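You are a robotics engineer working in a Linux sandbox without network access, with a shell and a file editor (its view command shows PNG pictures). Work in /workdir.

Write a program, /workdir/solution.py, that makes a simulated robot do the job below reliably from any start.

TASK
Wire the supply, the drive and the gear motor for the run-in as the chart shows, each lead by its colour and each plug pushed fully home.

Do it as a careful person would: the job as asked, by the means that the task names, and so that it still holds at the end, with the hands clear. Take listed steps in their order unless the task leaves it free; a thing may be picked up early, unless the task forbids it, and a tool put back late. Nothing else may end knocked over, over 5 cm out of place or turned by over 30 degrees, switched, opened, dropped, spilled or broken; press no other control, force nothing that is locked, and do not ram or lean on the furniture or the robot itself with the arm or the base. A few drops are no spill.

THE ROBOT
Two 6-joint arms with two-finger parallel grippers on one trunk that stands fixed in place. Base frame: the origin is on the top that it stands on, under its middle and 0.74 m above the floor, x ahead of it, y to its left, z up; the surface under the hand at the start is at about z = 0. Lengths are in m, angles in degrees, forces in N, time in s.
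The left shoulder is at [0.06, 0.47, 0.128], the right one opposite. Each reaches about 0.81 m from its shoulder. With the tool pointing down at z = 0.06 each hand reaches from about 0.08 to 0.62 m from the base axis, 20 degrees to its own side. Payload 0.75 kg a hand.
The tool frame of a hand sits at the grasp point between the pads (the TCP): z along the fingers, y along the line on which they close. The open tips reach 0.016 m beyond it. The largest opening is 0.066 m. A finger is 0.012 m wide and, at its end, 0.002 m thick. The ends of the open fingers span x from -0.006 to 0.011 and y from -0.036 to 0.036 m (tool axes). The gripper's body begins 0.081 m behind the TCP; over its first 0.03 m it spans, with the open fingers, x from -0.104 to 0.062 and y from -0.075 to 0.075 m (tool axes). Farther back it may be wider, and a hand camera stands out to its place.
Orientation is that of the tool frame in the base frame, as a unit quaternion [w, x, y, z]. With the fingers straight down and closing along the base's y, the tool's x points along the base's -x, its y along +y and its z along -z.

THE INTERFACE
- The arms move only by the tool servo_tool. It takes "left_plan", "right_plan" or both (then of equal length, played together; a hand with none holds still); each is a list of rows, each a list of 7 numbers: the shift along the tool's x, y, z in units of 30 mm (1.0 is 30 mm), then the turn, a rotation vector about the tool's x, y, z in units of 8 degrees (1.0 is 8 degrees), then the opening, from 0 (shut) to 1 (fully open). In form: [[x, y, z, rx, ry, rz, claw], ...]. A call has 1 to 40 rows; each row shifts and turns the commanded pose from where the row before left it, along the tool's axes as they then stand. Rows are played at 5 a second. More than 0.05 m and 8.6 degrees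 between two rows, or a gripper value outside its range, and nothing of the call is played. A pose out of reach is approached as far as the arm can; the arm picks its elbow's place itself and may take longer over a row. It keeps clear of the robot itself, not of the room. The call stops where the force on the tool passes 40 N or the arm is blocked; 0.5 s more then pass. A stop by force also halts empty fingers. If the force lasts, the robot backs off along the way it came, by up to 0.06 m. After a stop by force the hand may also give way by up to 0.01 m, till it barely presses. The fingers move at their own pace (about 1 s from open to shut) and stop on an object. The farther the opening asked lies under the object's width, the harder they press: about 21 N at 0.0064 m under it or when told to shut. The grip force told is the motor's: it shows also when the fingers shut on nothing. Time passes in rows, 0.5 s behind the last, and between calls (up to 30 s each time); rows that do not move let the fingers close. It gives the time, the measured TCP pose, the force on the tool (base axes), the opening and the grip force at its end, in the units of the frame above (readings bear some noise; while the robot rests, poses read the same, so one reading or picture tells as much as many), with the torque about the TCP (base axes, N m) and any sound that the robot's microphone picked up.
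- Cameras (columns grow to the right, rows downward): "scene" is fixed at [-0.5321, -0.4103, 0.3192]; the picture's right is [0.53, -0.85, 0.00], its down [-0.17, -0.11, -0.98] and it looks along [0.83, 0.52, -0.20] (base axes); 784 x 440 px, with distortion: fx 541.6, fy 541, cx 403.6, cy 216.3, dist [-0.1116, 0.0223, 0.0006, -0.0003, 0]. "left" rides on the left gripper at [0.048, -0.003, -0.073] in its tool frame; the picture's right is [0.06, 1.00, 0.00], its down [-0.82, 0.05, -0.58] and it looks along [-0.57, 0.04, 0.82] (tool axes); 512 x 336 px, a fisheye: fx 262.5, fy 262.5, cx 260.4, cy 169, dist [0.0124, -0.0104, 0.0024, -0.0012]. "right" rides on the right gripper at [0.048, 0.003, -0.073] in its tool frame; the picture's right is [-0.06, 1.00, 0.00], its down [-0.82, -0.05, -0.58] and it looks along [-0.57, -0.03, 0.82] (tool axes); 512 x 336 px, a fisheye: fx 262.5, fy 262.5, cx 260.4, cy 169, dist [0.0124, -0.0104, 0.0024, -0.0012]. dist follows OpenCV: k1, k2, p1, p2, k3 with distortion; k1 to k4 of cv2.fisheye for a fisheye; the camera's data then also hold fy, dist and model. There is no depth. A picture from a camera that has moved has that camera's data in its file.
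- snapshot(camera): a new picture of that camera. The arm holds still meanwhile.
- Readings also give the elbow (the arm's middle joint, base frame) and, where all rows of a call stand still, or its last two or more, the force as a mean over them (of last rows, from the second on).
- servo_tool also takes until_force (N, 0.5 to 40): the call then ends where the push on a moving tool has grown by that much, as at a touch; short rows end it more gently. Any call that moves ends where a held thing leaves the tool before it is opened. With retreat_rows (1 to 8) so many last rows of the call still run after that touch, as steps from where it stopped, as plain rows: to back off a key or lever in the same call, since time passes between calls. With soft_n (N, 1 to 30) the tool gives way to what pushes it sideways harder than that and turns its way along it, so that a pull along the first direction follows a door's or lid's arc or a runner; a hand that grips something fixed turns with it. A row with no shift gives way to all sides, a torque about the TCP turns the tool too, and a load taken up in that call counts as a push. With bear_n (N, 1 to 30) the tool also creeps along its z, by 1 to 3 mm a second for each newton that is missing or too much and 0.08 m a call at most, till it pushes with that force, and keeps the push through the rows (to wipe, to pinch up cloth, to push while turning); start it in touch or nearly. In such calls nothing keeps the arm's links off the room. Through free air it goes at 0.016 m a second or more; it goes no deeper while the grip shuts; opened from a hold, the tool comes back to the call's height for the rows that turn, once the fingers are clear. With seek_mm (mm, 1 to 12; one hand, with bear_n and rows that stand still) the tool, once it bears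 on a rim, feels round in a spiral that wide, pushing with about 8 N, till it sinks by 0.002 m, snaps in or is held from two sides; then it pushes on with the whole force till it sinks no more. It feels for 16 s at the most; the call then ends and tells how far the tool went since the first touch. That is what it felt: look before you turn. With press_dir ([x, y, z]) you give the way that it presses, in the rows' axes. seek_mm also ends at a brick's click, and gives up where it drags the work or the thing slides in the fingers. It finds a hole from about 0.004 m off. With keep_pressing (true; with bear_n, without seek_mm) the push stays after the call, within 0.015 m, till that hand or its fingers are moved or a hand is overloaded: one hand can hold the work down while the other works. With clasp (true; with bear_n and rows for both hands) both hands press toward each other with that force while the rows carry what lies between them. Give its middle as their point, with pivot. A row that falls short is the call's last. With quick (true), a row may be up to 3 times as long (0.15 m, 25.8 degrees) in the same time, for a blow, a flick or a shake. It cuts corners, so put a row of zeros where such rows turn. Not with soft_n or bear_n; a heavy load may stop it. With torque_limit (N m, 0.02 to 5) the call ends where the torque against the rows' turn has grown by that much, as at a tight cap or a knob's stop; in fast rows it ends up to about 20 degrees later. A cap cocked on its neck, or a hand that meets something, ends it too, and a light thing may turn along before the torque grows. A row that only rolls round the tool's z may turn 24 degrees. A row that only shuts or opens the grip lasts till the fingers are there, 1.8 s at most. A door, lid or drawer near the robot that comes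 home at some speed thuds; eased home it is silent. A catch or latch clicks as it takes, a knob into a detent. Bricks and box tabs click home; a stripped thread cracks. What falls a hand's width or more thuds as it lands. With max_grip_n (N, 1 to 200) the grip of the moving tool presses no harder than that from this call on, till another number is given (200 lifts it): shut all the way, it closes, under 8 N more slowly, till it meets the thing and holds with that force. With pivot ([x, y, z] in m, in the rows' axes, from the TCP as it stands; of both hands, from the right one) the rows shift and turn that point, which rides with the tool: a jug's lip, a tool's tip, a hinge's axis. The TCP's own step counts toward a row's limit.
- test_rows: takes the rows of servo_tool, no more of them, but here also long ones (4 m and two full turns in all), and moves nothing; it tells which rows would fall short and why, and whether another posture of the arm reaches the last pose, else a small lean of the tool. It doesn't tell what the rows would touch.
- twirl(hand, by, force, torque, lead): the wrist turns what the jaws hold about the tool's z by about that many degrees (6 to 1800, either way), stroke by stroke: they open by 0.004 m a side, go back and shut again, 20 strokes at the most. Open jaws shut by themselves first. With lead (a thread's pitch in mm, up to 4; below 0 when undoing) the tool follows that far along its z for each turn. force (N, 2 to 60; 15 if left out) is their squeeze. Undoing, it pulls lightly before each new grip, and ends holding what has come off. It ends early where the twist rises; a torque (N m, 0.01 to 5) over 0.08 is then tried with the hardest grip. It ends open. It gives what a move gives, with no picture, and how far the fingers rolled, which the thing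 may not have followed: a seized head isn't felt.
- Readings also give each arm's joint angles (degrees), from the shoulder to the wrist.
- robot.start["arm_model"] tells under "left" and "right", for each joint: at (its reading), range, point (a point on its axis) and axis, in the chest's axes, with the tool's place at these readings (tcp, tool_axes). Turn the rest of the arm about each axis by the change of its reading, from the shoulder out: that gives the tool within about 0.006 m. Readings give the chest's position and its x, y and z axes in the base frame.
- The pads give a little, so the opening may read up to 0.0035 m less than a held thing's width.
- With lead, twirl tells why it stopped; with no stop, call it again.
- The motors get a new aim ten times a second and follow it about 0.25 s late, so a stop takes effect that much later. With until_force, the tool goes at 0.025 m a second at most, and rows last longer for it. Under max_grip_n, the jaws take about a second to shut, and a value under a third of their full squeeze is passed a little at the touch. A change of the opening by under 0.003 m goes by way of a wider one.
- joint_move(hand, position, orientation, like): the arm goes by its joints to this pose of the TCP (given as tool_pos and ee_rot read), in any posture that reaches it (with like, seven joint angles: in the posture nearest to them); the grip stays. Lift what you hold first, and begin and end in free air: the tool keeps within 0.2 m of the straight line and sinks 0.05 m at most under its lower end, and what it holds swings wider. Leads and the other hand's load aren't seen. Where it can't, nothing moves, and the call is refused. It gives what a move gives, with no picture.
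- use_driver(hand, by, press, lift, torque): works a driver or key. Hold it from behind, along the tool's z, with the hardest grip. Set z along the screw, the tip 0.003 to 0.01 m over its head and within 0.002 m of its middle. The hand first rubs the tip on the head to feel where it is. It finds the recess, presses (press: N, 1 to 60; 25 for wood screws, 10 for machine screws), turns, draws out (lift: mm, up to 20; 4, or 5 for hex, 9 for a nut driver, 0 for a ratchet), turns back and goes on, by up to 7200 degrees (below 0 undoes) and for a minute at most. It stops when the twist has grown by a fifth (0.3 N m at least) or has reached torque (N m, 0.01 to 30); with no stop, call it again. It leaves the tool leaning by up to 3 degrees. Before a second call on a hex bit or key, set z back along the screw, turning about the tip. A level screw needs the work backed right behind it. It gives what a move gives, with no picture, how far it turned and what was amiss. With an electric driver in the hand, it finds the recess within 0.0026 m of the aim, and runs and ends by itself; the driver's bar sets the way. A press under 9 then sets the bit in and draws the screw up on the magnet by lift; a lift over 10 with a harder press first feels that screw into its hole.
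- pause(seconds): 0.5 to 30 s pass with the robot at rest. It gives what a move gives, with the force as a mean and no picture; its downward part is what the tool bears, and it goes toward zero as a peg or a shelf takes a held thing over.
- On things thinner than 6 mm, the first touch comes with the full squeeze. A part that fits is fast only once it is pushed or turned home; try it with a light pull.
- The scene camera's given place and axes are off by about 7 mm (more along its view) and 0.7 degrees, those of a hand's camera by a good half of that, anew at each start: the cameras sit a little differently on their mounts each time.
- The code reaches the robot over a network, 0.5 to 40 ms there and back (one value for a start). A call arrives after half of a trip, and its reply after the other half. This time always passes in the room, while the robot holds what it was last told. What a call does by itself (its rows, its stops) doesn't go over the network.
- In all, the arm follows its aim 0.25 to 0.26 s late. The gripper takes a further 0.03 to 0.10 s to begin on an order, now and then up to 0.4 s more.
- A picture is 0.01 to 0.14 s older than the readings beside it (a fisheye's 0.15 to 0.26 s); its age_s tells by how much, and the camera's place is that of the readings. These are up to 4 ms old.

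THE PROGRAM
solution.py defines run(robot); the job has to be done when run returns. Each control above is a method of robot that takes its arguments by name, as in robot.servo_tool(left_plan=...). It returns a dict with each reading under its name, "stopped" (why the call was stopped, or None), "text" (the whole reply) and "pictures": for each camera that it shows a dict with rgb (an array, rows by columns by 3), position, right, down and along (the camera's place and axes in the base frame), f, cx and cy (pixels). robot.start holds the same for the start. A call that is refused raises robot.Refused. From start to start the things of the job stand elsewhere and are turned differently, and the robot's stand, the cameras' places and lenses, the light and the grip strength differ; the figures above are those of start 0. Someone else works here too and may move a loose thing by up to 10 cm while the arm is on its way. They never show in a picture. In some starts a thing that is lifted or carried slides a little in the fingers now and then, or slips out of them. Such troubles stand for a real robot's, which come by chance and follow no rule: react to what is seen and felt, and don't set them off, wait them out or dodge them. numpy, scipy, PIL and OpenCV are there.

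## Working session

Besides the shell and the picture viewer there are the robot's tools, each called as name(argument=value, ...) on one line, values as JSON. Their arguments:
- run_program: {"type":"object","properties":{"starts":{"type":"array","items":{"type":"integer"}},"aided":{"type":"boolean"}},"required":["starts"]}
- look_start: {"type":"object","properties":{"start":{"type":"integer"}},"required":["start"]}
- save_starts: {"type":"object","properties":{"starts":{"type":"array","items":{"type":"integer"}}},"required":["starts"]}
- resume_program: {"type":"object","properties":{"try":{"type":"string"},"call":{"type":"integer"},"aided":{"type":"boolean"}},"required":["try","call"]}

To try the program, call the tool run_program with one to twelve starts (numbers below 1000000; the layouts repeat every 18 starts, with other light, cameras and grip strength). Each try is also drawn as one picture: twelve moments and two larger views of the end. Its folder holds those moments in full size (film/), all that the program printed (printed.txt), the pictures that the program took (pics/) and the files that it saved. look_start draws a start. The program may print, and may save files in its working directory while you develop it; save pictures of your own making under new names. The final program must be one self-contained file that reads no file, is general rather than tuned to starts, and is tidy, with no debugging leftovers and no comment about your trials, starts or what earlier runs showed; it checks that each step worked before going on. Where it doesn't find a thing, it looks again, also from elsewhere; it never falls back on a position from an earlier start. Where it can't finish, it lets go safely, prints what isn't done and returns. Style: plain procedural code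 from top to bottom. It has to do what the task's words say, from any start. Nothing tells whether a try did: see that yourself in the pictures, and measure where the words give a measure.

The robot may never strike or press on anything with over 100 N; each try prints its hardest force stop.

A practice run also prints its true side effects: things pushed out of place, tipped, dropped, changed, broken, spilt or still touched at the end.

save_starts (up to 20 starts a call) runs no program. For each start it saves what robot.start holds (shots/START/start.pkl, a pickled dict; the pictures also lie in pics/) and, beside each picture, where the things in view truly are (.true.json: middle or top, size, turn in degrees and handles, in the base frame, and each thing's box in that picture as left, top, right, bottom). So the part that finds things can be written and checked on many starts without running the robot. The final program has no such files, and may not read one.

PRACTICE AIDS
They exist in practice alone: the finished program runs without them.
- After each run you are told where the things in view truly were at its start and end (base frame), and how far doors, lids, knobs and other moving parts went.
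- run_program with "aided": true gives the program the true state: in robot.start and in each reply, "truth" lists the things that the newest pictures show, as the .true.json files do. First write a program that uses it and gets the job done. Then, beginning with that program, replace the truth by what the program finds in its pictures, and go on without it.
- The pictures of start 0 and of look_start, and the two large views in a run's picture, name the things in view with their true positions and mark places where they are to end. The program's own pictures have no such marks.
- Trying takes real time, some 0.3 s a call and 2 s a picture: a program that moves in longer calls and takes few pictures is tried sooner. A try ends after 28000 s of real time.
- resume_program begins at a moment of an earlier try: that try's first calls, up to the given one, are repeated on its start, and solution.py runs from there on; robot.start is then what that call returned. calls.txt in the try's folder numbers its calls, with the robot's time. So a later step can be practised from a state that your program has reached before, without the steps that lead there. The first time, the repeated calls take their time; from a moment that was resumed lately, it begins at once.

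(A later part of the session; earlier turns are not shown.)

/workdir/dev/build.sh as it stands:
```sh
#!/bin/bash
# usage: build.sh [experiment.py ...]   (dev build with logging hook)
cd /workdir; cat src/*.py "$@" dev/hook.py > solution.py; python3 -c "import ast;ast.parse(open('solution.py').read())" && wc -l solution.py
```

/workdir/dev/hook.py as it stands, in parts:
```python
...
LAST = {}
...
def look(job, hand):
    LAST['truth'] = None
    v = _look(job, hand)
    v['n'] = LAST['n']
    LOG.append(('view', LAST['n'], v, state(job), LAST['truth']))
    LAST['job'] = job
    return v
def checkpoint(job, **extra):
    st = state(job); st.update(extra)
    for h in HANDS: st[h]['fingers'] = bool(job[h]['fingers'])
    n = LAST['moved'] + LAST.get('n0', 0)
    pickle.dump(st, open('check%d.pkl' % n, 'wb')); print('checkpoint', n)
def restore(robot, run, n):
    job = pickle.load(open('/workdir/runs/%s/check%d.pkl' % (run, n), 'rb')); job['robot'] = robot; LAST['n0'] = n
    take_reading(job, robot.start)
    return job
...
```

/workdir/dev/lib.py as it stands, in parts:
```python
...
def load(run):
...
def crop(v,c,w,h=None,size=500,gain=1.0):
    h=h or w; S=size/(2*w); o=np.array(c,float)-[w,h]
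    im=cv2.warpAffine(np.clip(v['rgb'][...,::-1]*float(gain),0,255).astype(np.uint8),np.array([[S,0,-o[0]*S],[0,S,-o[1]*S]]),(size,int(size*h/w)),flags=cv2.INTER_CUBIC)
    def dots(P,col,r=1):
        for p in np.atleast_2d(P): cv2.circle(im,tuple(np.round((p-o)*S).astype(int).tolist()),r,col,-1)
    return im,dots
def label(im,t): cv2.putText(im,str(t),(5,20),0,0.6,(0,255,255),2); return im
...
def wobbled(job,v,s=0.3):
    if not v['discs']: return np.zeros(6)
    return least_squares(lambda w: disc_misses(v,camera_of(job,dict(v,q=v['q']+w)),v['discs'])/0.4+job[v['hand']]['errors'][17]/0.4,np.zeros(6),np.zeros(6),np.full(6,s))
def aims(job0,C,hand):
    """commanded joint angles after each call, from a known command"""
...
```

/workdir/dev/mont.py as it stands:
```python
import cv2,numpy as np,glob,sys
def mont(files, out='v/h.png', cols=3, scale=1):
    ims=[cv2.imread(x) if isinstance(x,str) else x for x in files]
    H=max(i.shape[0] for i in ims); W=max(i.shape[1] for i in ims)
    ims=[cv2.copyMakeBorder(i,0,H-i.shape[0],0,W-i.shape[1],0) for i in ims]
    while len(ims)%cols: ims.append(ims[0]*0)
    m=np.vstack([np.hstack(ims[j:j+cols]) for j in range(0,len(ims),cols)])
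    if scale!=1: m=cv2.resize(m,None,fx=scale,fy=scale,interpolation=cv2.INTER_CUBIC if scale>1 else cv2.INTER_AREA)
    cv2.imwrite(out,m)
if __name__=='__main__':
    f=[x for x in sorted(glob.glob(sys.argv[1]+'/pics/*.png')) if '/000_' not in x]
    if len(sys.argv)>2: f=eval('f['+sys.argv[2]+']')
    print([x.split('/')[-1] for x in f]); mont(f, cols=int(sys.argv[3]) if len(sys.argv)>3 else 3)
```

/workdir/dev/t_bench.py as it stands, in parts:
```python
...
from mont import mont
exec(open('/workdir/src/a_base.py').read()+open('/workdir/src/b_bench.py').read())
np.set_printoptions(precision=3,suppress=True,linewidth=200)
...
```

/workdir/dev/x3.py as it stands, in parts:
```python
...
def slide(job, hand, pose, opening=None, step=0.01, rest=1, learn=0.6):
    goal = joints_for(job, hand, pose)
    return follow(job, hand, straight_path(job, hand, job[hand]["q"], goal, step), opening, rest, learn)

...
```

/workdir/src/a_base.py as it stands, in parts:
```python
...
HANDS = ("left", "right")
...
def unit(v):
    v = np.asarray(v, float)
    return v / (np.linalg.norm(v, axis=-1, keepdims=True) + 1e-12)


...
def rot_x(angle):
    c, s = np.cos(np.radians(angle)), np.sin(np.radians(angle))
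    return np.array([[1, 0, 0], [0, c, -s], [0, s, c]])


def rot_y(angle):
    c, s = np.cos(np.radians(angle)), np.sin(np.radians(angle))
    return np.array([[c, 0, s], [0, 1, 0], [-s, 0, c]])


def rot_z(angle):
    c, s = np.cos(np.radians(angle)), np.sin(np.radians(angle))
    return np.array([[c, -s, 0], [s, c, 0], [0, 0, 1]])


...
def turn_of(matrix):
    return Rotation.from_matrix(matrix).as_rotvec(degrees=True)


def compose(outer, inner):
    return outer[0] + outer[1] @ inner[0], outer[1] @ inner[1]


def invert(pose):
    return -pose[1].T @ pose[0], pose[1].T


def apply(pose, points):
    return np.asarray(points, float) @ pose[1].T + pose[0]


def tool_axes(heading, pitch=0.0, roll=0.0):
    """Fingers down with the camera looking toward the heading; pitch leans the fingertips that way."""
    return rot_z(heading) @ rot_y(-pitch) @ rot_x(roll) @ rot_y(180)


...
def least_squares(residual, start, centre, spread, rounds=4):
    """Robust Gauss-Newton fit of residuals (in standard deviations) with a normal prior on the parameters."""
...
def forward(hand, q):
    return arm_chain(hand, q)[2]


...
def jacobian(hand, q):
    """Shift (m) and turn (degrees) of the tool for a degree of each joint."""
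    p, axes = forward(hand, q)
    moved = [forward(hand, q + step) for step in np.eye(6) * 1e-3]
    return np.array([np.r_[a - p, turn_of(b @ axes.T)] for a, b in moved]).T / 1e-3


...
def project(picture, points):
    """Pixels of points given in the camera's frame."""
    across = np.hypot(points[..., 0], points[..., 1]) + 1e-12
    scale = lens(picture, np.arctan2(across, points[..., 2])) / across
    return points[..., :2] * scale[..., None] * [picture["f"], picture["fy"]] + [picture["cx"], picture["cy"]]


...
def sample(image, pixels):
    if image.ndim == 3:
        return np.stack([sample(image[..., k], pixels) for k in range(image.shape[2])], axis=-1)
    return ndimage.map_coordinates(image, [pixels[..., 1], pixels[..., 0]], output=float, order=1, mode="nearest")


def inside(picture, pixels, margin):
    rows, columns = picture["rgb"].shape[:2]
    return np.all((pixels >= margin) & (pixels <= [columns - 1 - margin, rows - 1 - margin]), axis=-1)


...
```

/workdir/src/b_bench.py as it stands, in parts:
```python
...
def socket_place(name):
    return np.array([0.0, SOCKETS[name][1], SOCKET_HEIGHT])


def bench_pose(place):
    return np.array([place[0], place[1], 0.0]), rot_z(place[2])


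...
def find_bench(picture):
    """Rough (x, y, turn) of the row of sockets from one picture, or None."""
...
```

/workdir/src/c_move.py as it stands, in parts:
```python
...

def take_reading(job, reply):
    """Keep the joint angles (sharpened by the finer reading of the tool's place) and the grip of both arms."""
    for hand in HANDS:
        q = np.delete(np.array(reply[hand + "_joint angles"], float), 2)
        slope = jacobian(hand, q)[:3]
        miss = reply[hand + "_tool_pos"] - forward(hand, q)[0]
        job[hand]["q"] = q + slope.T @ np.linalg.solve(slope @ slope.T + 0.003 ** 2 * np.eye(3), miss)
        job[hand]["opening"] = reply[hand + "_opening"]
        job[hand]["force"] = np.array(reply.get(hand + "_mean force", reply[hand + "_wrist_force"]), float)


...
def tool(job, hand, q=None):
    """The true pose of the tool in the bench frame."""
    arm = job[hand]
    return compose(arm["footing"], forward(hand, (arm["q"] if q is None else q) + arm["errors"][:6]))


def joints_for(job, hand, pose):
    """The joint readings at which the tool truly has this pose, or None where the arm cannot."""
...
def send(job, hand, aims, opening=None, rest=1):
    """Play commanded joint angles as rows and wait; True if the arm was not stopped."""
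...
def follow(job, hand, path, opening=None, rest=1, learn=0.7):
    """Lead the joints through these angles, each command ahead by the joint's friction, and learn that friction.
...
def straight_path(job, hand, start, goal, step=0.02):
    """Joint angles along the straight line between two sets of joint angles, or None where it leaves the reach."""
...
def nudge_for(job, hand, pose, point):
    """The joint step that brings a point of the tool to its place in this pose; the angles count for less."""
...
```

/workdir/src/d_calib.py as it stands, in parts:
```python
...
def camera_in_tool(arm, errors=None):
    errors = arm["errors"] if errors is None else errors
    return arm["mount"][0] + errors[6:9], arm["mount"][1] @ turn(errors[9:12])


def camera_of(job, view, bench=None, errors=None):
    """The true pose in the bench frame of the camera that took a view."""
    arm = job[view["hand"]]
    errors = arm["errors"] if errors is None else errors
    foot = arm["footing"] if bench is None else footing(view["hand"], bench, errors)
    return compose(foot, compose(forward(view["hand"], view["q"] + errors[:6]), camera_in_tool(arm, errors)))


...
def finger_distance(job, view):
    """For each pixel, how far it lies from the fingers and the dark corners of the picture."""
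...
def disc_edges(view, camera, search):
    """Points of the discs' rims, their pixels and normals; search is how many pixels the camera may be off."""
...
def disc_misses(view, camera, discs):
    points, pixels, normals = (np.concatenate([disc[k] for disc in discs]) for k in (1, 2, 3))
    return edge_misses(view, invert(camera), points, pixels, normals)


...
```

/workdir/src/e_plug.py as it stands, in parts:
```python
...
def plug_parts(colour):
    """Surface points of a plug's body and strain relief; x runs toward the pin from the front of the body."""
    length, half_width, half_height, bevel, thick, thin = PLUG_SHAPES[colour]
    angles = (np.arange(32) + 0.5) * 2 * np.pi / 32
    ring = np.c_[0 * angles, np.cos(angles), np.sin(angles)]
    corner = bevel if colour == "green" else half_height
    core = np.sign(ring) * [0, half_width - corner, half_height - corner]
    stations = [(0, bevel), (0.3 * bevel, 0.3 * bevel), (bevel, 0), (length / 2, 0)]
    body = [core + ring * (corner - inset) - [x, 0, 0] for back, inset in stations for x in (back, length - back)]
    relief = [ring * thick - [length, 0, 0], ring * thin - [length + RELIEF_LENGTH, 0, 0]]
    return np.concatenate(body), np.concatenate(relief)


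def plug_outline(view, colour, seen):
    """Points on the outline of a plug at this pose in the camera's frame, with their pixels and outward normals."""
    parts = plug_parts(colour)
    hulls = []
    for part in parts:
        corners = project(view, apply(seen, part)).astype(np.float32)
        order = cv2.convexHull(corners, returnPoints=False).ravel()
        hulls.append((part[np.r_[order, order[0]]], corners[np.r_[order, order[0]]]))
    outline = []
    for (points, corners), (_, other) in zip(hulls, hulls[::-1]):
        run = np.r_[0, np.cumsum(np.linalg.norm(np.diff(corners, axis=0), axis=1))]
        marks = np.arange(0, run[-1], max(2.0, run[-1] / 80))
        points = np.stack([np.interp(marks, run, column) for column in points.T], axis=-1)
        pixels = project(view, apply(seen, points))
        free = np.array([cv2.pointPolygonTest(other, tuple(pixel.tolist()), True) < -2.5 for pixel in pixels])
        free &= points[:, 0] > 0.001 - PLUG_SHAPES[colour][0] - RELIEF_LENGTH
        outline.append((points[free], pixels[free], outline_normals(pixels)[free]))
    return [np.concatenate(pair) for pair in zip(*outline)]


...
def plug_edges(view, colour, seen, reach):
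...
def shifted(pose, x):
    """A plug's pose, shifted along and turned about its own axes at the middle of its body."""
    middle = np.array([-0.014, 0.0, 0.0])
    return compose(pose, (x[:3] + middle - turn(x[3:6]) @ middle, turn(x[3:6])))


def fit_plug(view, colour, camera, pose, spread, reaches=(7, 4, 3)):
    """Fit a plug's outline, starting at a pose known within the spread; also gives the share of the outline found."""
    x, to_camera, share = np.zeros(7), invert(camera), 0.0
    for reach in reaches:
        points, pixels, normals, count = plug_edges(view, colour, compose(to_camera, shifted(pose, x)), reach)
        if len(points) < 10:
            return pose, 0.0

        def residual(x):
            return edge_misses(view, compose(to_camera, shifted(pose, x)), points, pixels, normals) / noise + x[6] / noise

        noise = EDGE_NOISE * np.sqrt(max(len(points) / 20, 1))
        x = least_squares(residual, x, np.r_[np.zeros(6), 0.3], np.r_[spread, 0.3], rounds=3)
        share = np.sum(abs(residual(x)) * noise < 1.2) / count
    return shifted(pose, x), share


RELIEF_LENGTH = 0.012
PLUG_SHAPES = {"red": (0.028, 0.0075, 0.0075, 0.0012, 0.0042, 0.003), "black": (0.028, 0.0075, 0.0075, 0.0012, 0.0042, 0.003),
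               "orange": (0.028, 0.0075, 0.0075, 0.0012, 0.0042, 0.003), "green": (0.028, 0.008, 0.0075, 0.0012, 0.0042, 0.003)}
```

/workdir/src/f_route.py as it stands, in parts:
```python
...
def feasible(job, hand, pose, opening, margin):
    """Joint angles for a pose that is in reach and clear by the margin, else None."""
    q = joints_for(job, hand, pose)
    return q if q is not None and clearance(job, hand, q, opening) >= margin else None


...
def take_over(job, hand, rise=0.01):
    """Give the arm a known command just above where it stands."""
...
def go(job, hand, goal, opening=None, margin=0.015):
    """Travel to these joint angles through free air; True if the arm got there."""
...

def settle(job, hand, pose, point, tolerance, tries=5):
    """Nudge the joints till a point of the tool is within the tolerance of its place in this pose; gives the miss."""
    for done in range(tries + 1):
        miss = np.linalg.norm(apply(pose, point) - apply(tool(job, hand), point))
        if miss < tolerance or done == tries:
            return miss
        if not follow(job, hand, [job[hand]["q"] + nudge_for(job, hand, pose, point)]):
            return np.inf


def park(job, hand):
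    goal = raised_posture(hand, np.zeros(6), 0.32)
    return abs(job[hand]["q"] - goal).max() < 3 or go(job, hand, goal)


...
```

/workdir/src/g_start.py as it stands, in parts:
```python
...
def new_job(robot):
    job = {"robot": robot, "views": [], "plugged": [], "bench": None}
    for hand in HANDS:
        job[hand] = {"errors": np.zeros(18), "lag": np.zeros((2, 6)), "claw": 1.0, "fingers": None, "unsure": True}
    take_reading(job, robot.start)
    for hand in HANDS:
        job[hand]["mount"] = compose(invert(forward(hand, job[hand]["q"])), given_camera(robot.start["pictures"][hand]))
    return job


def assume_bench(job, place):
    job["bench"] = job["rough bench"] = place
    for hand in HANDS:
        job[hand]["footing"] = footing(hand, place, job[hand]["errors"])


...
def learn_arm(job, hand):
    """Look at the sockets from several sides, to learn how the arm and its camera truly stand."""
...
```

```bash
cd /workdir; cat > /tmp/a.py <<'E'
import sys; sys.path.insert(0,'/workdir/dev')
from lib import *
np.set_printoptions(precision=2)
job,V,C=load('017_start0'); ims=[]
for v in V:
    print(v['n'],[np.array(t['centre'])*1000 for t in v['truth'] if t['name']=='red plug'])
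    ims.append(label(crop(v,(256,170),70,90,size=250,gain=1.3)[0],v['n']))
mont(ims,cols=6)
j0=pickle.load(open('runs/013_start0/check42.pkl','rb'))
X=[];Y=[]
for run in ('017_start0','016_start0'):
    job,V,C=load(run)
    for n,aim,q,r in aims(j0,C,'left'):
        J=jacobian('left',q); J[:3]*=180/np.pi
        X.append((np.linalg.pinv(J[:3].T),np.linalg.inv(J.T),aim-q)); Y.append(np.r_[r['left_wrist_force'],r['left_ft_torque']])
Y=np.array(Y)
for k in (0,1):
  for rows in (slice(0,3),slice(3,6)):
    if k==0 and rows.start==3: continue
    A=np.array([np.c_[x[k][rows]*x[2],np.eye(3)] for x in X]).reshape(-1,9); b=Y[:,rows].ravel()
    s=np.linalg.lstsq(A,b,rcond=None)[0]; print(k,rows,s,(A@s-b).reshape(-1,3).std(0),Y[:,rows].std(0))
for x,y in list(zip(X,Y))[3:24:2]: print(x[2],y)
E
python3 /tmp/a.py
```

```text
7 [array([173., 322.,   8.]), array([214.,  72.,  48.])]
11 [array([173., 322.,   8.]), array([217.,  72.,  48.])]
15 [array([173., 322.,   8.]), array([222.,  72.,  48.])]
23 [array([173., 323.,   8.]), array([222.,  72.,  48.])]
26 [array([173., 323.,   8.]), array([222.,  72.,  47.])]
37 [array([174., 323.,   8.]), array([188.,  72.,  51.])]
0 slice(0, 3, None) [-1.87 -1.07 -5.46 -3.35 -4.45  0.    1.05 -2.56  1.35] [0.83 2.67 1.66] [6.42 7.89 3.33]
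1 slice(0, 3, None) [-3.52 -1.85 -2.44 -4.12  0.91  0.87 -1.41  4.31  2.85] [1.33 3.27 1.84] [6.42 7.89 3.33]
1 slice(3, 6, None) [-0.1  -0.04  0.05 -0.03 -0.12 -0.06 -0.08  0.    0.02] [0.12 0.08 0.06] [0.13 0.08 0.08]
[-0.16 -1.15 -0.31 -0.35 -0.23  0.29] [-0.2  -1.5  -1.4   0.11  0.02  0.08]
[-0.41 -0.21 -0.53 -0.38 -0.45 -0.54] [-3.2   7.    1.4   0.12 -0.04  0.13]
[-0.72 -0.12 -0.61 -0.83 -0.57 -0.78] [-8.6  10.4   3.3  -0.08  0.    0.17]
[-1.22  0.04 -0.79 -1.09 -0.65 -1.01] [-11.8    9.     4.9    0.22   0.06   0.28]
[-1.45  0.08 -0.91 -1.15 -0.78 -0.75] [-13.2   12.     6.2    0.23  -0.06   0.23]
[-2.    0.22 -1.11 -1.71 -1.   -1.08] [-18.5   11.1    8.5    0.32   0.06   0.23]
[-2.37  0.38 -1.18 -2.63 -1.32 -0.52] [-23.8   16.6    9.     0.31   0.2    0.2 ]
[-2.68  0.28 -1.33 -2.67 -1.44 -0.35] [-25.6   18.5    7.3    0.27   0.13   0.19]
[ 0.55 -2.62  0.12 -0.54  0.16  0.63] [  5.8  -10.9   -7.2    0.01   0.17   0.04]
[ 0.98 -2.63 -0.01  0.51  0.72  0.06] [  9.7  -17.    -9.4    0.     0.09  -0.04]
[ 0.12 -2.02 -0.08 -0.01  0.09 -0.01] [ 2.2  -7.7  -2.1  -0.15  0.   -0.07]
```

View /workdir/v/h.png

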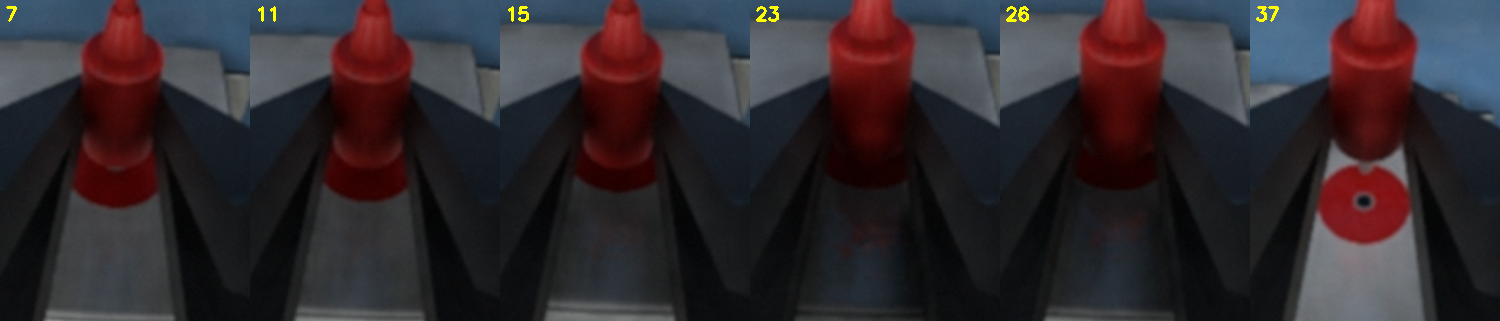

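```bash
cd /workdir; cat > /tmp/a.py <<'E'
import sys; sys.path.insert(0,'/workdir/dev')
from lib import *
job,V,C=load('013_start0'); ims=[]
held = compose((np.zeros(3), tool_axes(0)), (np.array([0.0093, 0, -0.0168]), rot_y(19.8)))
for h in HANDS: job[h]['fingers']=True
for v in V[1:5]:
    v['open']=finger_distance(job,v)
    seen=compose(invert(camera_in_tool(job['left'])),held) if v is not V[1] else compose(invert(camera_of(job,v)),(np.array([-.1231,-.0397,.0075]),rot_z(-94)))
    im,d=crop(v,project(v,apply(seen,[-0.012,0,0])),40,75,size=380,gain=1.5)
    d(plug_outline(v,'red',seen)[1],(255,255,0)); d(plug_edges(v,'red',seen,4)[1],(0,255,255)); d(project(v,apply(seen,[0.014,0,0])),(255,0,255),2); ims.append(im)
mont(ims,cols=4)
E
python3 /tmp/a.py
```

```text
(no output)
```

View /workdir/v/h.png

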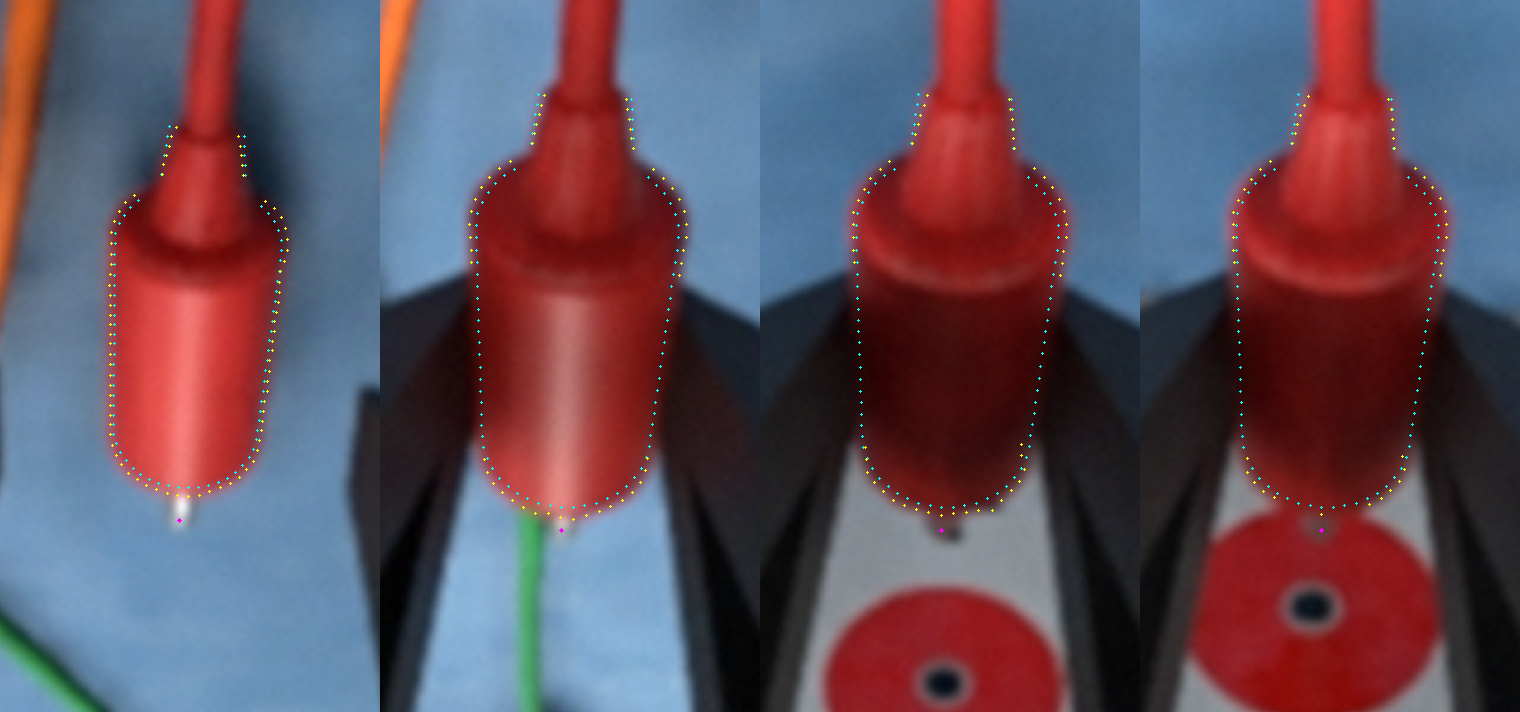

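```bash
cd /workdir; cat > dev/t_shape.py <<'E'
import sys; sys.path.insert(0,'/workdir/dev')
from lib import *
import lib
TOT={'red':0.054,'black':0.054,'orange':0.050,'green':0.053}
obs={c:[] for c in COLOURS}
for c in COLOURS: PLUG_SHAPES[c]=(0.029,0.008+0.0005*(c=='green'),0.008,0.0015,0.0042,0.003)
for name in ('009_start0','009_start3','009_start5',0,1,2):
    job=pickle.load(open(f'dev/cal_{name}.pkl','rb')); tb=invert(bench_pose(job['bench']))
    for v in job['views']:
        cam=camera_of(job,dict(v,q=v['q']+wobbled(job,v,0.05)))
        for t in v['truth'] or []:
            if 'plug' in t['name'] and t['tilt']==90:
                col=t['name'].split()[0]; c=apply(tb,t['centre']); c[2]=0.0075; px=project(v,apply(invert(cam),c))
                if inside(v,px,25) and sample(v['open'],px[None])[0]>30 and np.linalg.norm(c-cam[0])<0.24:
                    R=[fit_plug(v,col,cam,(c+rot_z(t['yaw']+f)[:,0]*(0.04-TOT[col]/2),rot_z(t['yaw']+f)),[.004,.004,.0001,.1,.1,5]) for f in (90,-90)]
                    pose,sh=max(R,key=lambda r:r[1])
                    if sh>0.7: obs[col].append([v,cam,pose])
ims=[]
for col,L in obs.items():
    sh0=np.array(PLUG_SHAPES[col]); SP=[.003,.003,.0003,0.2,0.2,5]
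    for it in range(2):
        A=0;b=0
        for o in L:
            v,cam,pose=o; o[2]=pose=fit_plug(v,col,cam,pose,[.003,.003,.0001,.1,.1,5],(3,))[0]
            pts,px,nr,n=plug_edges(v,col,compose(invert(cam),pose),3)
            def dist(shape,x):
                PLUG_SHAPES[col]=tuple(shape); s=compose(invert(cam),shifted(pose,x))
                H=[cv2.convexHull((project(v,apply(s,p))*100).astype(np.float32)) for p in plug_parts(col)]
                return np.array([max(cv2.pointPolygonTest(h,tuple((q*100).tolist()),True) for h in H)/100 for q in px])
            r=dist(sh0,np.zeros(6)); Jx=np.array([(dist(sh0,d)-r)*10 for d in np.diag(SP)*0.1]+[0.15+0*r]).T
            Jsh=np.array([(dist(sh0+d,np.zeros(6))-r)/0.05 for d in np.eye(6)*5e-5]+[1+0*r]).T
            PLUG_SHAPES[col]=tuple(sh0)
            w=1/np.sqrt(1+(r/0.8)**2); r=r*w; Jx*=w[:,None]; Jsh*=w[:,None]
            C=np.linalg.inv(Jx@Jx.T+0.16*np.eye(len(r))); A=A+Jsh.T@C@Jsh; b=b+Jsh.T@C@r
        M=np.eye(7)
        if col!='green': M=np.delete(M,2,1); M[2,1]=1
        P=np.linalg.inv(M.T@A@M+np.diag(np.r_[np.ones(M.shape[1]-1),10])); d=M@P@M.T@b
        sh0=sh0-d[:6]*1e-3; PLUG_SHAPES[col]=tuple(sh0)
    print(col,len(L),(sh0*1000).round(2),'bias',d[6].round(2),np.sqrt(np.diag(M@P@M.T)).round(2))
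    L.sort(key=lambda o:np.linalg.norm(o[1][0]-o[2][0]))
    for v,cam,pose in L[:(6 if col=='green' else 2)]:
        seen=compose(invert(cam),pose); w=int(262*0.036/np.linalg.norm(seen[0]))
        im,d=crop(v,project(v,apply(seen,[-0.012,0,0])),w,int(w*0.7),size=380,gain=1.4); d(plug_outline(v,col,seen)[1],(255,255,0)); d(plug_edges(v,col,seen,3)[1],(0,255,255)); ims.append(im)
mont(ims,cols=4)
E
time python3 dev/t_shape.py
```

```text
red 35 [29.4   7.85  7.85  0.97  4.4   2.24] bias -0.01 [0.15 0.07 0.07 0.09 0.08 0.07 0.12]
black 69 [30.2   8.01  8.01  1.85  4.73  2.77] bias 0.07 [0.13 0.07 0.07 0.07 0.07 0.06 0.1 ]
orange 49 [29.96  8.1   8.1   1.25  4.69  2.33] bias 0.4 [0.12 0.05 0.05 0.07 0.06 0.05 0.09]
green 11 [29.51  8.2   7.95  2.35  3.67  2.55] bias 0.18 [0.29 0.15 0.15 0.17 0.22 0.17 0.21]
real	0m31.499s
user	0m28.431s
sys	0m1.383s
```

View /workdir/v/h.png

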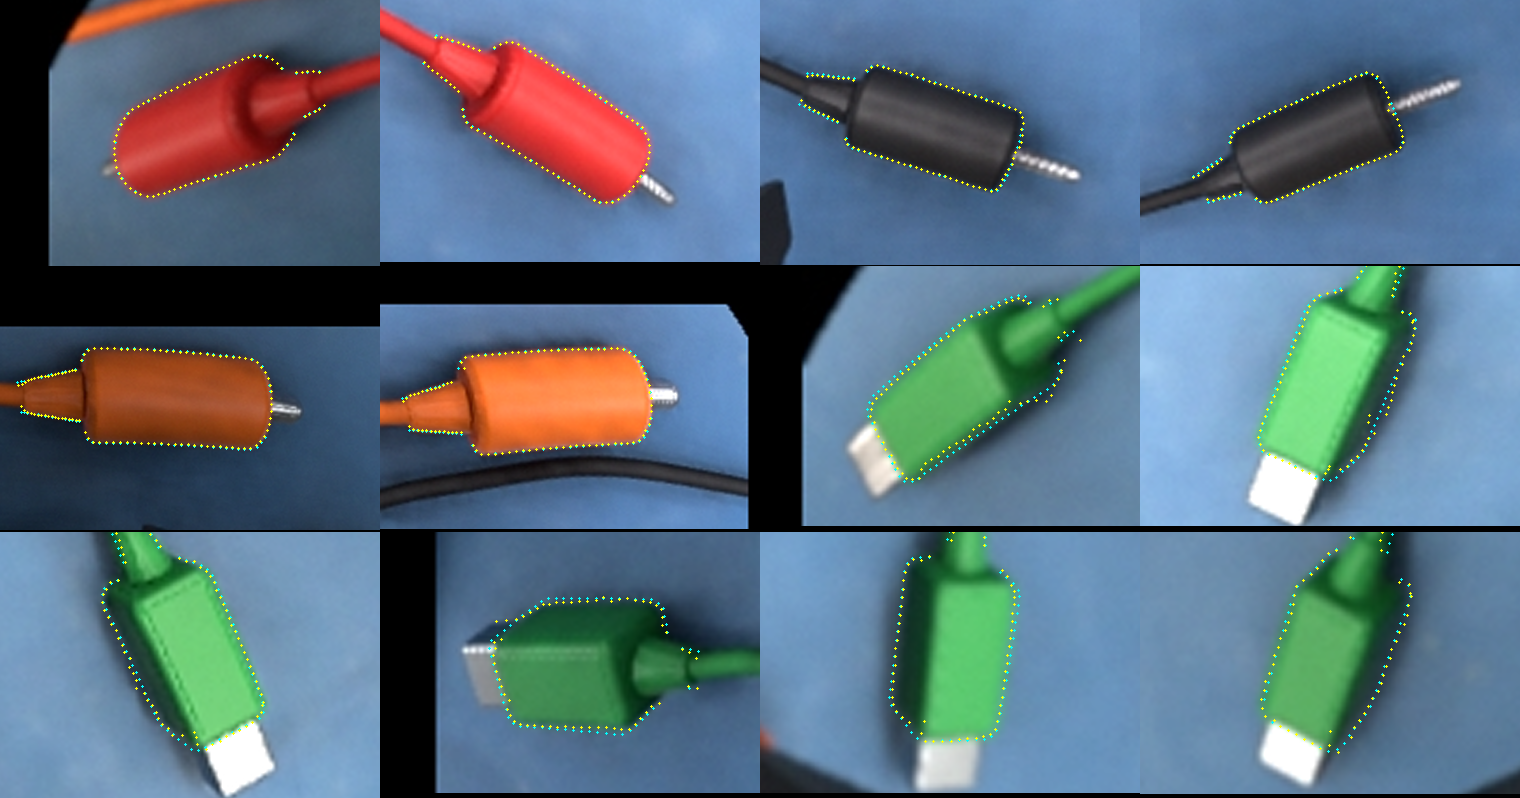

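```bash
cd /workdir; python3 - <<'E'
def sub(f,a,b,n=1):
    s=open(f).read(); assert a in s,(f,a); open(f,'w').write(s.replace(a,b))
s=open('src/e_plug.py').read()
s=s[:s.index('RELIEF_LENGTH = ')]+'''BODY_LENGTH = 0.0297
BODY_RADIUS = 0.0079
BODY_BEVEL = 0.0012
RELIEF_LENGTH = 0.0115
PIN_LENGTH = {"red": 0.0132, "black": 0.0132, "orange": 0.0088, "green": 0.0115}
LYING_HEIGHT = 0.0075
CABLE_RADIUS = 0.0023
'''
a=s.index('    length, half_width'); b=s.index('    return np.concatenate(body)')
s=s[:a]+'''    angles = (np.arange(32) + 0.5) * 2 * np.pi / 32
    ring = np.c_[0 * angles, np.cos(angles), np.sin(angles)]
    corner = BODY_BEVEL if colour == "green" else BODY_RADIUS
    core = np.sign(ring) * [0, BODY_RADIUS - corner + 0.0004 * (colour == "green"), BODY_RADIUS - corner]
    stations = [(0, BODY_BEVEL), (0.3 * BODY_BEVEL, 0.3 * BODY_BEVEL), (BODY_BEVEL, 0), (BODY_LENGTH / 2, 0)]
    body = [core + ring * (corner - inset) - [x, 0, 0] for back, inset in stations for x in (back, BODY_LENGTH - back)]
    relief = [ring * 0.0045 - [BODY_LENGTH, 0, 0], ring * CABLE_RADIUS - [BODY_LENGTH + RELIEF_LENGTH, 0, 0]]
'''+s[b:]
s=s.replace('0.001 - PLUG_SHAPES[colour][0] - RELIEF_LENGTH','0.001 - BODY_LENGTH - RELIEF_LENGTH').replace('np.array([-0.014, 0.0, 0.0])','np.array([-BODY_LENGTH / 2, 0.0, 0.0])').replace('np.r_[np.zeros(6), 0.3], np.r_[spread, 0.3]','np.zeros(7), np.r_[spread, 0.4]')
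open('src/e_plug.py','w').write(s)
sub('src/c_move.py','''        take_reading(job, reply)
        if reply["stopped"] or''','''        take_reading(job, reply)
        job["heard"] += " " + str(reply.get("heard", ""))
        if reply["stopped"] or''')
sub('src/g_start.py','"bench": None}','"bench": None, "heard": ""}')
sub('dev/hook.py',"job['robot'] = robot; LAST['n0'] = n","job['robot'] = robot; LAST['n0'] = n; job['heard'] = ''")
sub('src/f_route.py','''def settle(job, hand, pose, point, tolerance, tries=5):
    """Nudge the joints till a point of the tool is within the tolerance of its place in this pose; gives the miss."""
    for done in range(tries + 1):
        miss = np.linalg.norm(apply(pose, point) - apply(tool(job, hand), point))
        if miss < tolerance or done == tries:
            return miss
        if not follow(job, hand, [job[hand]["q"] + nudge_for(job, hand, pose, point)]):
            return np.inf
''','''def slide(job, hand, pose, opening=None, rest=1, learn=0.6):
    """Move the tool straight to a pose close by; True if it got there unhindered."""
    if job[hand]["unsure"]:
        take_over(job, hand, 0.0)
    goal = joints_for(job, hand, pose)
    path = None if goal is None else straight_path(job, hand, job[hand]["q"], goal, 0.008)
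    return path is not None and follow(job, hand, path, opening, rest, learn)
''')
sub('src/a_base.py','def invert(pose):','''def moved(pose, shift):
    return pose[0] + shift, pose[1]


def invert(pose):''')
sub('src/a_base.py','''    moved = [forward(hand, q + step) for step in np.eye(6) * 1e-3]
    return np.array([np.r_[a - p, turn_of(b @ axes.T)] for a, b in moved]).T / 1e-3''','''    poses = [forward(hand, q + step) for step in np.eye(6) * 1e-3]
    return np.array([np.r_[a - p, turn_of(b @ axes.T)] for a, b in poses]).T / 1e-3''')
E
cat > src/j_insert.py <<'E'


# ---------------------------------------------------------------- plugging in

def sharp_camera(job, view):
    """The camera's pose, set right by the discs that the view shows."""
    discs = disc_edges(view, camera_of(job, view), 8)
    if not discs:
        return camera_of(job, view)

    def residual(x):
        misses = disc_misses(view, camera_of(job, dict(view, q=view["q"] + x)), discs)
        return (misses + job[view["hand"]]["errors"][17]) / EDGE_NOISE

    return camera_of(job, dict(view, q=view["q"] + least_squares(residual, np.zeros(6), np.zeros(6), np.full(6, 0.1))))


def aim_pose(colour, name, held, roll, gap):
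    """The tool's pose that has the held plug square before a socket, the pin's tip this far from the face."""
    return compose((socket_place(name) - [gap + PIN_LENGTH[colour], 0, 0], rot_x(roll)), invert(held))


def line_up(job, hand, pose, tip):
    """Creep up to a pose until the tip is in line with its place there."""
    for back in (0.004, 0.002, 0.001, 0.0, 0.0, 0.0):
        if not follow(job, hand, [job[hand]["q"] + nudge_for(job, hand, moved(pose, [-back, 0, 0]), tip)], learn=0.35):
            return
        miss = apply(tool(job, hand), tip) - apply(pose, tip)
        note('   line', (miss * 1000).round(1))
        if back < 0.002 and np.linalg.norm(miss[1:]) < 0.0004:
            return


def push_home(job, hand, pose, tip):
    """Push the tip in from its pose at the face, as long as it advances; gives how deep it went and if it snapped."""
    job["heard"], depth = "", -1.0
    for step, command in enumerate(np.arange(0.002, 0.045, 0.003)):
        free = slide(job, hand, moved(pose, [command, 0, 0]), learn=0.0)
        last, depth = depth, (apply(tool(job, hand), tip) - apply(pose, tip))[0]
        note('   push', round(command * 1000), ((apply(tool(job, hand), tip) - apply(pose, tip)) * 1000).round(1), job[hand]["force"])
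        if "snap" in job["heard"]:
            return depth, True
        on_face = depth < 0.0025 and command - depth > 0.005 and depth - last < 0.0008
        if not free or on_face or job[hand]["force"][0] < -28:
            break
    return depth, False
E
cat > dev/xlib.py <<'E'

FINGERTIPS = np.array([[-0.002, 0.0, 0.0152], [0.0085, 0.0, 0.0162]])
PAD = np.array([0.003, 0.0, 0.0105])
TOT = {'red': 0.054, 'black': 0.054, 'orange': 0.050, 'green': 0.053}
note = print
def grip_pose(plug, pitch, roll, opening=0.02, back=0.015):
    axes = plug[1] @ rot_x(roll) @ tool_axes(0, pitch)
    place = apply(plug, [-back, 0, 0]) - axes @ PAD
    tips = np.vstack([FINGERTIPS + [0, s * opening / 2, 0] for s in (1, -1)])
    up = plug[1] @ rot_x(roll)[:, 2]
    return place + up / up[2] * max(0, 0.001 - apply((place, axes), tips)[:, 2].min()), axes

def show(name, pose):
    print(name, (pose[0] * 1000).round(1), Rotation.from_matrix(pose[1]).as_euler('ZYX', degrees=True).round(1))

def true_plug(job, colour, k):
    tb = invert(bench_pose(job['bench']))
    ts = sorted([t for t in job['robot'].start['truth'] if t['name'] == colour + ' plug'], key=lambda t: -t['centre'][1])
    t, o = ts[k], ts[1 - k]
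    R = max((rot_z(t['yaw'] + f) for f in (90, -90)), key=lambda R: R[:, 0] @ (np.array(t['centre']) - o['centre']))
    c = apply(tb, t['centre']); c[2] = 0.0075; R = tb[1] @ R
    return c + R[:, 0] * (0.041 - TOT[colour] / 2), R

def pick(job, hand, colour, plug, pitch):
    roll = next(r for r in (0, 5, -5, 10, -10, 15, -15, 20, -20, 25, -25, 30, -30) if all(feasible(job, hand, moved(grip_pose(plug, pitch, r), [0, 0, h]), 0.03, 0.005) is not None for h in (0, 0.05)))
    grip = grip_pose(plug, pitch, roll)
    print('roll', roll, 'go', go(job, hand, joints_for(job, hand, moved(grip, [0, 0, 0.05])), 0.036, 0.005))
    for h in (0.022, 0.005):
        v = look(job, hand)
        plug, share = fit_plug(v, colour, camera_of(job, v), plug, [.005, .005, .0003, .1, .1, 5], (10, 5, 3)); show('fit %.2f' % share, plug)
        plug = (np.r_[plug[0][:2], 0.0075], rot_z(np.degrees(np.arctan2(plug[1][1, 0], plug[1][0, 0]))))
        grip = grip_pose(plug, pitch, roll)
        slide(job, hand, moved(grip, [0, 0, h]), 0.03)
    slide(job, hand, grip)
    print('  down', ((tool(job, hand)[0] - grip[0]) * 1000).round(1))
    send(job, hand, [], 0.0, rest=5)
    place, axes = tool(job, hand); n = axes[:, 1]; flat = unit(n * [1, 1, 0])
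    middle = apply(plug, [-0.015, 0, 0]); middle = middle - flat * (n @ (middle - place)) / (n @ flat)
    along = np.cross(flat, [0, 0, 1])
    held = compose(invert((place, axes)), (middle + 0.015 * along, np.c_[along, n, np.cross(along, n)]))
    show('held prior', compose((np.zeros(3), tool_axes(0)), held)); print(job[hand]['opening'], LAST['reply'][hand + '_grasp_force'])
    slide(job, hand, moved(grip, [0, 0, 0.06]), rest=2)
    return held

def in_hand(job, view, colour, held, spread=(.002, .001, .001, .1, 4, 2)):
    fit, share = fit_plug(view, colour, camera_in_tool(job[view['hand']]), held, spread, (6, 3, 3))
    show('held %.2f' % share, compose((np.zeros(3), tool_axes(0)), fit))
    return fit

def plug_in(job, hand, colour, name, held):
    in_hand(job, look(job, hand), colour, held)
    print('go', go(job, hand, joints_for(job, hand, aim_pose(colour, name, held, 0, 0.03)), None, 0.005))
    slide(job, hand, aim_pose(colour, name, held, 0, 0.014))
    checkpoint(job, held=held)
    v = look(job, hand); fit = in_hand(job, v, colour, held); tip = apply(fit, [PIN_LENGTH[colour], 0, 0])
    true = compose(sharp_camera(job, v), invert(camera_in_tool(job[hand])))
    off = apply(tool(job, hand), tip) - apply(true, tip); print('off', off * 1000)
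    for o in ((0, 0), (0, 1.2), (0, -1.2), (1.2, 0), (-1.2, 0)):
        pose = moved(aim_pose(colour, name, fit, 0, 0), off + np.r_[0, o] / 1000)
        line_up(job, hand, moved(pose, [-0.002, 0, 0]), tip)
        depth, home = push_home(job, hand, pose, tip)
        if home: break
        look(job, hand)
        slide(job, hand, moved(pose, [-0.008, 0, 0]), learn=0)
    follow(job, hand, [job[hand]['q']], learn=0)
    send(job, hand, [], 0.028, rest=3)
    slide(job, hand, moved(tool(job, hand), [-0.015, 0, 0.05]))
    look(job, hand)
    job['plugged'].append(name)
E
cat > dev/x5.py <<'E'

def run(robot):
    job = new_job(robot)
    assume_bench(job, find_bench(robot.start["pictures"]["scene"]))
    for hand in HANDS: take_over(job, hand)
    print([park(job, hand) for hand in HANDS])
    for hand in HANDS: learn_arm(job, hand); park(job, hand)
    checkpoint(job)
    for hand, colour, k, name in (('right', 'green', 0, 'ENCODER'), ('right', 'orange', 0, 'MOTOR'), ('left', 'black', 1, '-')):
        print('=====', colour)
        plug_in(job, hand, colour, name, pick(job, hand, colour, true_plug(job, colour, k), 15))
        park(job, hand)
E
dev/build.sh dev/xlib.py dev/x5.py
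```

```text
1044 solution.py
```

run_program(starts=[0], aided=true)

```text
start 0: the program ran to its end; ended at 310 s after 181 calls; force stops 0; side effects: none; picture: runs/018_start0/film.png
truly, at the start (base frame, m): red lead middle [0.143, 0.141, 0.003]; red plug middle [0.181, 0.318, 0.008], turned -11.0 degrees; red plug middle [0.112, -0.037, 0.008], turned 176.0 degrees; black lead middle [0.174, 0.03, 0.003]; black plug middle [0.19, 0.207, 0.008], turned -12.0 degrees; black plug middle [0.183, -0.149, 0.008], turned -175.0 degrees; orange lead middle [0.082, -0.028, 0.007]; orange plug middle [0.082, 0.145, 0.008], turned -176.0 degrees; orange plug middle [0.027, -0.196, 0.008], turned 172.0 degrees; green lead middle [0.073, -0.065, 0.003]; green plug middle [0.046, 0.112, 0.008], turned 8.0 degrees; green plug middle [0.097, -0.241, 0.008], turned -178.0 degrees; wiring chart middle [0.516, -0.015, 0.142], turned -109.0 degrees
truly, at the end (base frame, m): red lead middle [0.143, 0.141, 0.003]; red plug middle [0.181, 0.318, 0.008], turned -11.0 degrees; red plug middle [0.112, -0.037, 0.008], turned 174.0 degrees; black lead middle [0.179, 0.039, 0.015]; black plug middle [0.192, 0.184, 0.008], turned -1.0 degrees; black plug middle [0.222, 0.02, 0.048], turned -89.0 degrees; orange lead middle [0.11, -0.061, 0.015]; orange plug middle [0.22, -0.036, 0.048], turned -123.0 degrees; orange plug middle [0.036, -0.194, 0.008], turned 169.0 degrees; green lead middle [0.103, -0.095, 0.009]; green plug middle [0.207, -0.047, 0.01], turned -111.0 degrees; green plug middle [0.1, -0.257, 0.008], turned -171.0 degrees
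   4.4]
   push 26 [10.   0.6 -1.9] [-17.5 -15.    2.7]
   push 29 [12.   0.4 -2. ] [-20.2 -15.4   4.3]
   push 32 [11.7  0.3 -2. ] [-25.8 -20.2   3.8]
   push 35 [11.7  0.2 -2. ] [-29.  -23.3   5.6]
   line [-4.4 -1.5 -0.3]
   line [-1.8  0.5  1.1]
   line [-1.8 -0.4 -0.2]
   line [0.8 0.2 0.2]
   push 2 [ 1.3  0.8 -0.1] [-3.2 -8.3 -0.2]
   push 5 [1.2 1.2 0.2] [-4.8 -5.  -4.4]
   push 8 [ 1.1  1.2 -0.2] [ -9.  -10.2   0.5]
   line [-4.1 -0.2 -0.1]
   line [-1.8  0.4  0.1]
   line [-0.7  0.6  0.2]
   line [0.4 0.  0.4]
   push 2 [ 1.6  0.5 -0.9] [-3.9 -7.4 -0.7]
   push 5 [ 2.3  0.7 -1.4] [-4.  -2.9 -0.7]
   push 8 [ 2.4  0.9 -1.3] [-4.5 -0.2 -3.4]
===== orange
roll 0 go True
fit 0.99 [-156.8  168.8    7.5] [103.3   0.    0. ]
fit 1.00 [-156.8  168.7    7.4] [103.2   0.    0. ]
  down [-0.1 -1.3 -1.6]
held prior [ 13.1   0.  -13.4] [ 0.  14.7  0. ]
0.014 20.4
held 1.00 [ 14.2  -0.1 -14.3] [-0.5 15.3 -0.1]
go True
checkpoint 132
held 0.76 [ 13.6   0.1 -14.5] [ 0.3 16.4  0.1]
off [0.0889 0.2478 0.3725]
   line [-3.5  0.7  0.2]
   line [-2.2 -0.  -0.1]
   line [-0.2 -0.2  0.1]
   push 2 [-0.3  0.  -0.6] [-2.3 -6.7  0. ]
   push 5 [ 0.5 -0.1 -0.5] [-2.8 -7.1 -1.1]
   push 8 [ 1.8  0.2 -0.6] [-5.5 -9.   1. ]
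   push 11 [ 2.8  0.1 -0.5] [ -7.8 -10.8   0.8]
   push 14 [ 3.6  0.4 -0.5] [ -8.  -11.1   1.8]
   push 17 [ 4.   0.4 -0.5] [-10.2 -13.6   3.9]
   push 20 [ 4.9  0.5 -0.6] [-13.1 -14.7   3. ]
   !! call 144 None [('heard', 'snap')]
   push 23 [ 8.7  0.7 -0.8] [-11.8 -13.8   5.1]
===== black
roll 10 go True
fit 1.00 [ -50.9 -152.3    7.4] [-84.9   0.    0. ]
fit 1.00 [ -51.1 -150.9    7.3] [-84.9   0.   -0. ]
  down [-1.1 -0.4  0. ]
held prior [ 10.1  -0.  -15.6] [-0. 15. -0.]
0.0143 21.0
held 0.73 [ 11.9   0.  -16.2] [-0.3 15.1 -0.1]
go True
checkpoint 160
held 0.78 [ 11.8   0.  -16.9] [-0.3 16.3 -0.1]
off [-0.0896 -0.345   0.2902]
   line [-5.5  1.1 -0.3]
   line [-2.6 -0.5 -0.1]
   line [-0.7 -0.6  1.4]
   line [-0.1  0.7 -0.8]
   line [ 0.2  0.4 -0.7]
   line [0.3 0.1 0.3]
   push 2 [ 0.4 -0.1  0.1] [-3.1  5.6  0.3]
   push 5 [ 2.5  0.3 -0.9] [-4.3  7.1  0.2]
   push 8 [ 3.5  0.2 -1.3] [-5.5  9.   1.9]
   push 11 [ 6.4  0.4 -1. ] [-5.6 12.3 -0.2]
   push 14 [ 7.5  0.2 -1. ] [-6.4  9.8  3.3]
   push 17 [ 8.2  0.1 -1.2] [-8.5 10.   4.6]
   push 20 [ 8.8 -0.2 -1.1] [-10.8  15.5   2.5]
   push 23 [ 9.2  0.1 -1.4] [-11.9  15.8   3.9]
   !! call 176 None [('heard', 'snap')]
   push 26 [13.4 -0.1 -1.4] [-11.9   9.1   8.1]
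cpu 32 s, robot time 309.9, calls 181
```

```bash
cd /workdir; sed -n '1,/===== orange/p' runs/018_start0/printed.txt | head -62 | cut -c1-120; cat > /tmp/a.py <<'E'
import sys; sys.path.insert(0,'/workdir/dev')
from lib import *
job,V,C=load('018_start0'); ims=[]
for v in V[18:25]:
    print(v['n'],[(t['centre'],t['yaw'],t['tilt']) for t in v['truth'] if t['name']=='green plug'])
    ims.append(label(crop(v,(256,170),55,95,size=250,gain=1.5)[0],v['n']))
mont(ims[:6],cols=6)
E
python3 /tmp/a.py
```

```text
[True, True]
checkpoint 38
===== green
roll 0 go True
fit 0.93 [-190.6  133.5    7.2] [98.6 -0.  -0. ]
fit 0.86 [-190.7  133.4    7. ] [98.8  0.  -0. ]
  down [-0.3 -0.4 -0.3]
held prior [ 12.3  -0.  -13.3] [ 0.  14.9  0. ]
0.015 21.0
held 0.59 [ 15.4  -0.7 -18.7] [-0.7  8.  -0.2]
go True
checkpoint 49
held 0.61 [ 14.6  -0.8 -17.1] [-0.6  6.7 -0.2]
off [0.1548 0.0783 0.2864]
   line [-3.9  2.6  1.7]
   line [-2.3  0.2  0. ]
   line [-0.7 -0.1 -0.4]
   line [ 0.5 -0.3 -0.6]
   line [-0.3 -0.4  0.8]
   line [0.1 0.8 0.8]
   push 2 [ 2.  -0.8 -0.6] [-2.  -3.8 -0.2]
   push 5 [ 3.4 -1.  -1.4] [-4.1 -8.  -2.5]
   push 8 [ 3.9 -0.7 -1.4] [-3.3 -3.9 -6.2]
   push 11 [ 5.1 -0.4 -1.5] [-6.5 -9.9 -1.4]
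   push 14 [ 7.  -0.6 -1.6] [-6.9 -7.6  0.4]
   push 17 [ 7.4 -0.2 -1.6] [-10.9 -12.5   0.2]
   push 20 [ 8.  -0.1 -1.6] [-13.1 -12.8   2. ]
   push 23 [ 8.7  0.2 -2.1] [-14.7 -14.8   3.8]
   push 26 [ 9.6  0.4 -2.6] [-15.7 -12.6   3.7]
   push 29 [11.3  0.4 -3. ] [-17.  -14.    1.6]
   push 32 [11.5  0.3 -3.1] [-22.7 -19.5   4.8]
   push 35 [11.4  0.3 -3. ] [-28.7 -22.7   4.4]
   line [-5.2 -0.4 -0.3]
   line [-1.9  0.1  0.2]
   line [-1.7 -0.4 -0.2]
   line [ 0.  -0.7 -0.4]
   line [-0.   0.4 -0.3]
   line [-0.6 -1.  -0.5]
   push 2 [1.  0.2 0.3] [-2.6 -4.7  0. ]
   push 5 [ 1.   0.7 -0.3] [-6.4 -7.  -0.3]
   push 8 [ 0.9  1.2 -0.6] [-8.  -6.5 -0.4]
   line [-3.7  0.2  0.4]
   line [-1.6 -0.8 -0.1]
   line [-0.6  0.3 -0.1]
   push 2 [ 1.9 -0.1 -0.8] [-0.9 -3.2  0.9]
   push 5 [ 3.3 -0.7 -0.9] [-3.5 -4.7 -1.6]
   push 8 [ 4.5 -0.3 -0.8] [-5.2 -8.5  0. ]
   push 11 [ 5.3 -0.6 -1.2] [ -8.4 -11.7   0.3]
   push 14 [ 7.4 -0.4 -1. ] [ -8.2 -11.1   0.7]
   push 17 [ 7.8 -0.2 -1.1] [-11.9 -11.2   2.1]
   push 20 [ 8.5 -0.1 -1.1] [-13.3 -14.6   2.5]
   push 23 [ 9.1  0.1 -1.8] [-14.9 -14.8   4.4]
   push 26 [10.   0.6 -1.9] [-17.5 -15.    2.7]
   push 29 [12.   0.4 -2. ] [-20.2 -15.4   4.3]
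   push 32 [11.7  0.3 -2. ] [-25.8 -20.2   3.8]
   push 35 [11.7  0.2 -2. ] [-29.  -23.3   5.6]
   line [-4.4 -1.5 -0.3]
   line [-1.8  0.5  1.1]
   line [-1.8 -0.4 -0.2]
   line [0.8 0.2 0.2]
   push 2 [ 1.3  0.8 -0.1] [-3.2 -8.3 -0.2]
   push 5 [1.2 1.2 0.2] [-4.8 -5.  -4.4]
47 [([0.048, 0.113, 0.068], 8.0, 95), ([0.096, -0.236, 0.008], -170.0, 90)]
50 [([0.196, -0.091, 0.048], -90.0, 95), ([0.1, -0.257, 0.008], -175.0, 90)]
69 [([0.219, -0.091, 0.05], -91.0, 86), ([0.1, -0.257, 0.008], -174.0, 90)]
80 [([0.209, -0.09, 0.053], -89.0, 87), ([0.1, -0.257, 0.008], -174.0, 90)]
97 [([0.219, -0.091, 0.049], -91.0, 87), ([0.1, -0.257, 0.008], -174.0, 90)]
106 [([0.209, -0.089, 0.052], -89.0, 88), ([0.1, -0.257, 0.008], -174.0, 90)]
115 [([0.21, -0.092, 0.051], -89.0, 88), ([0.1, -0.257, 0.008], -174.0, 90)]
```

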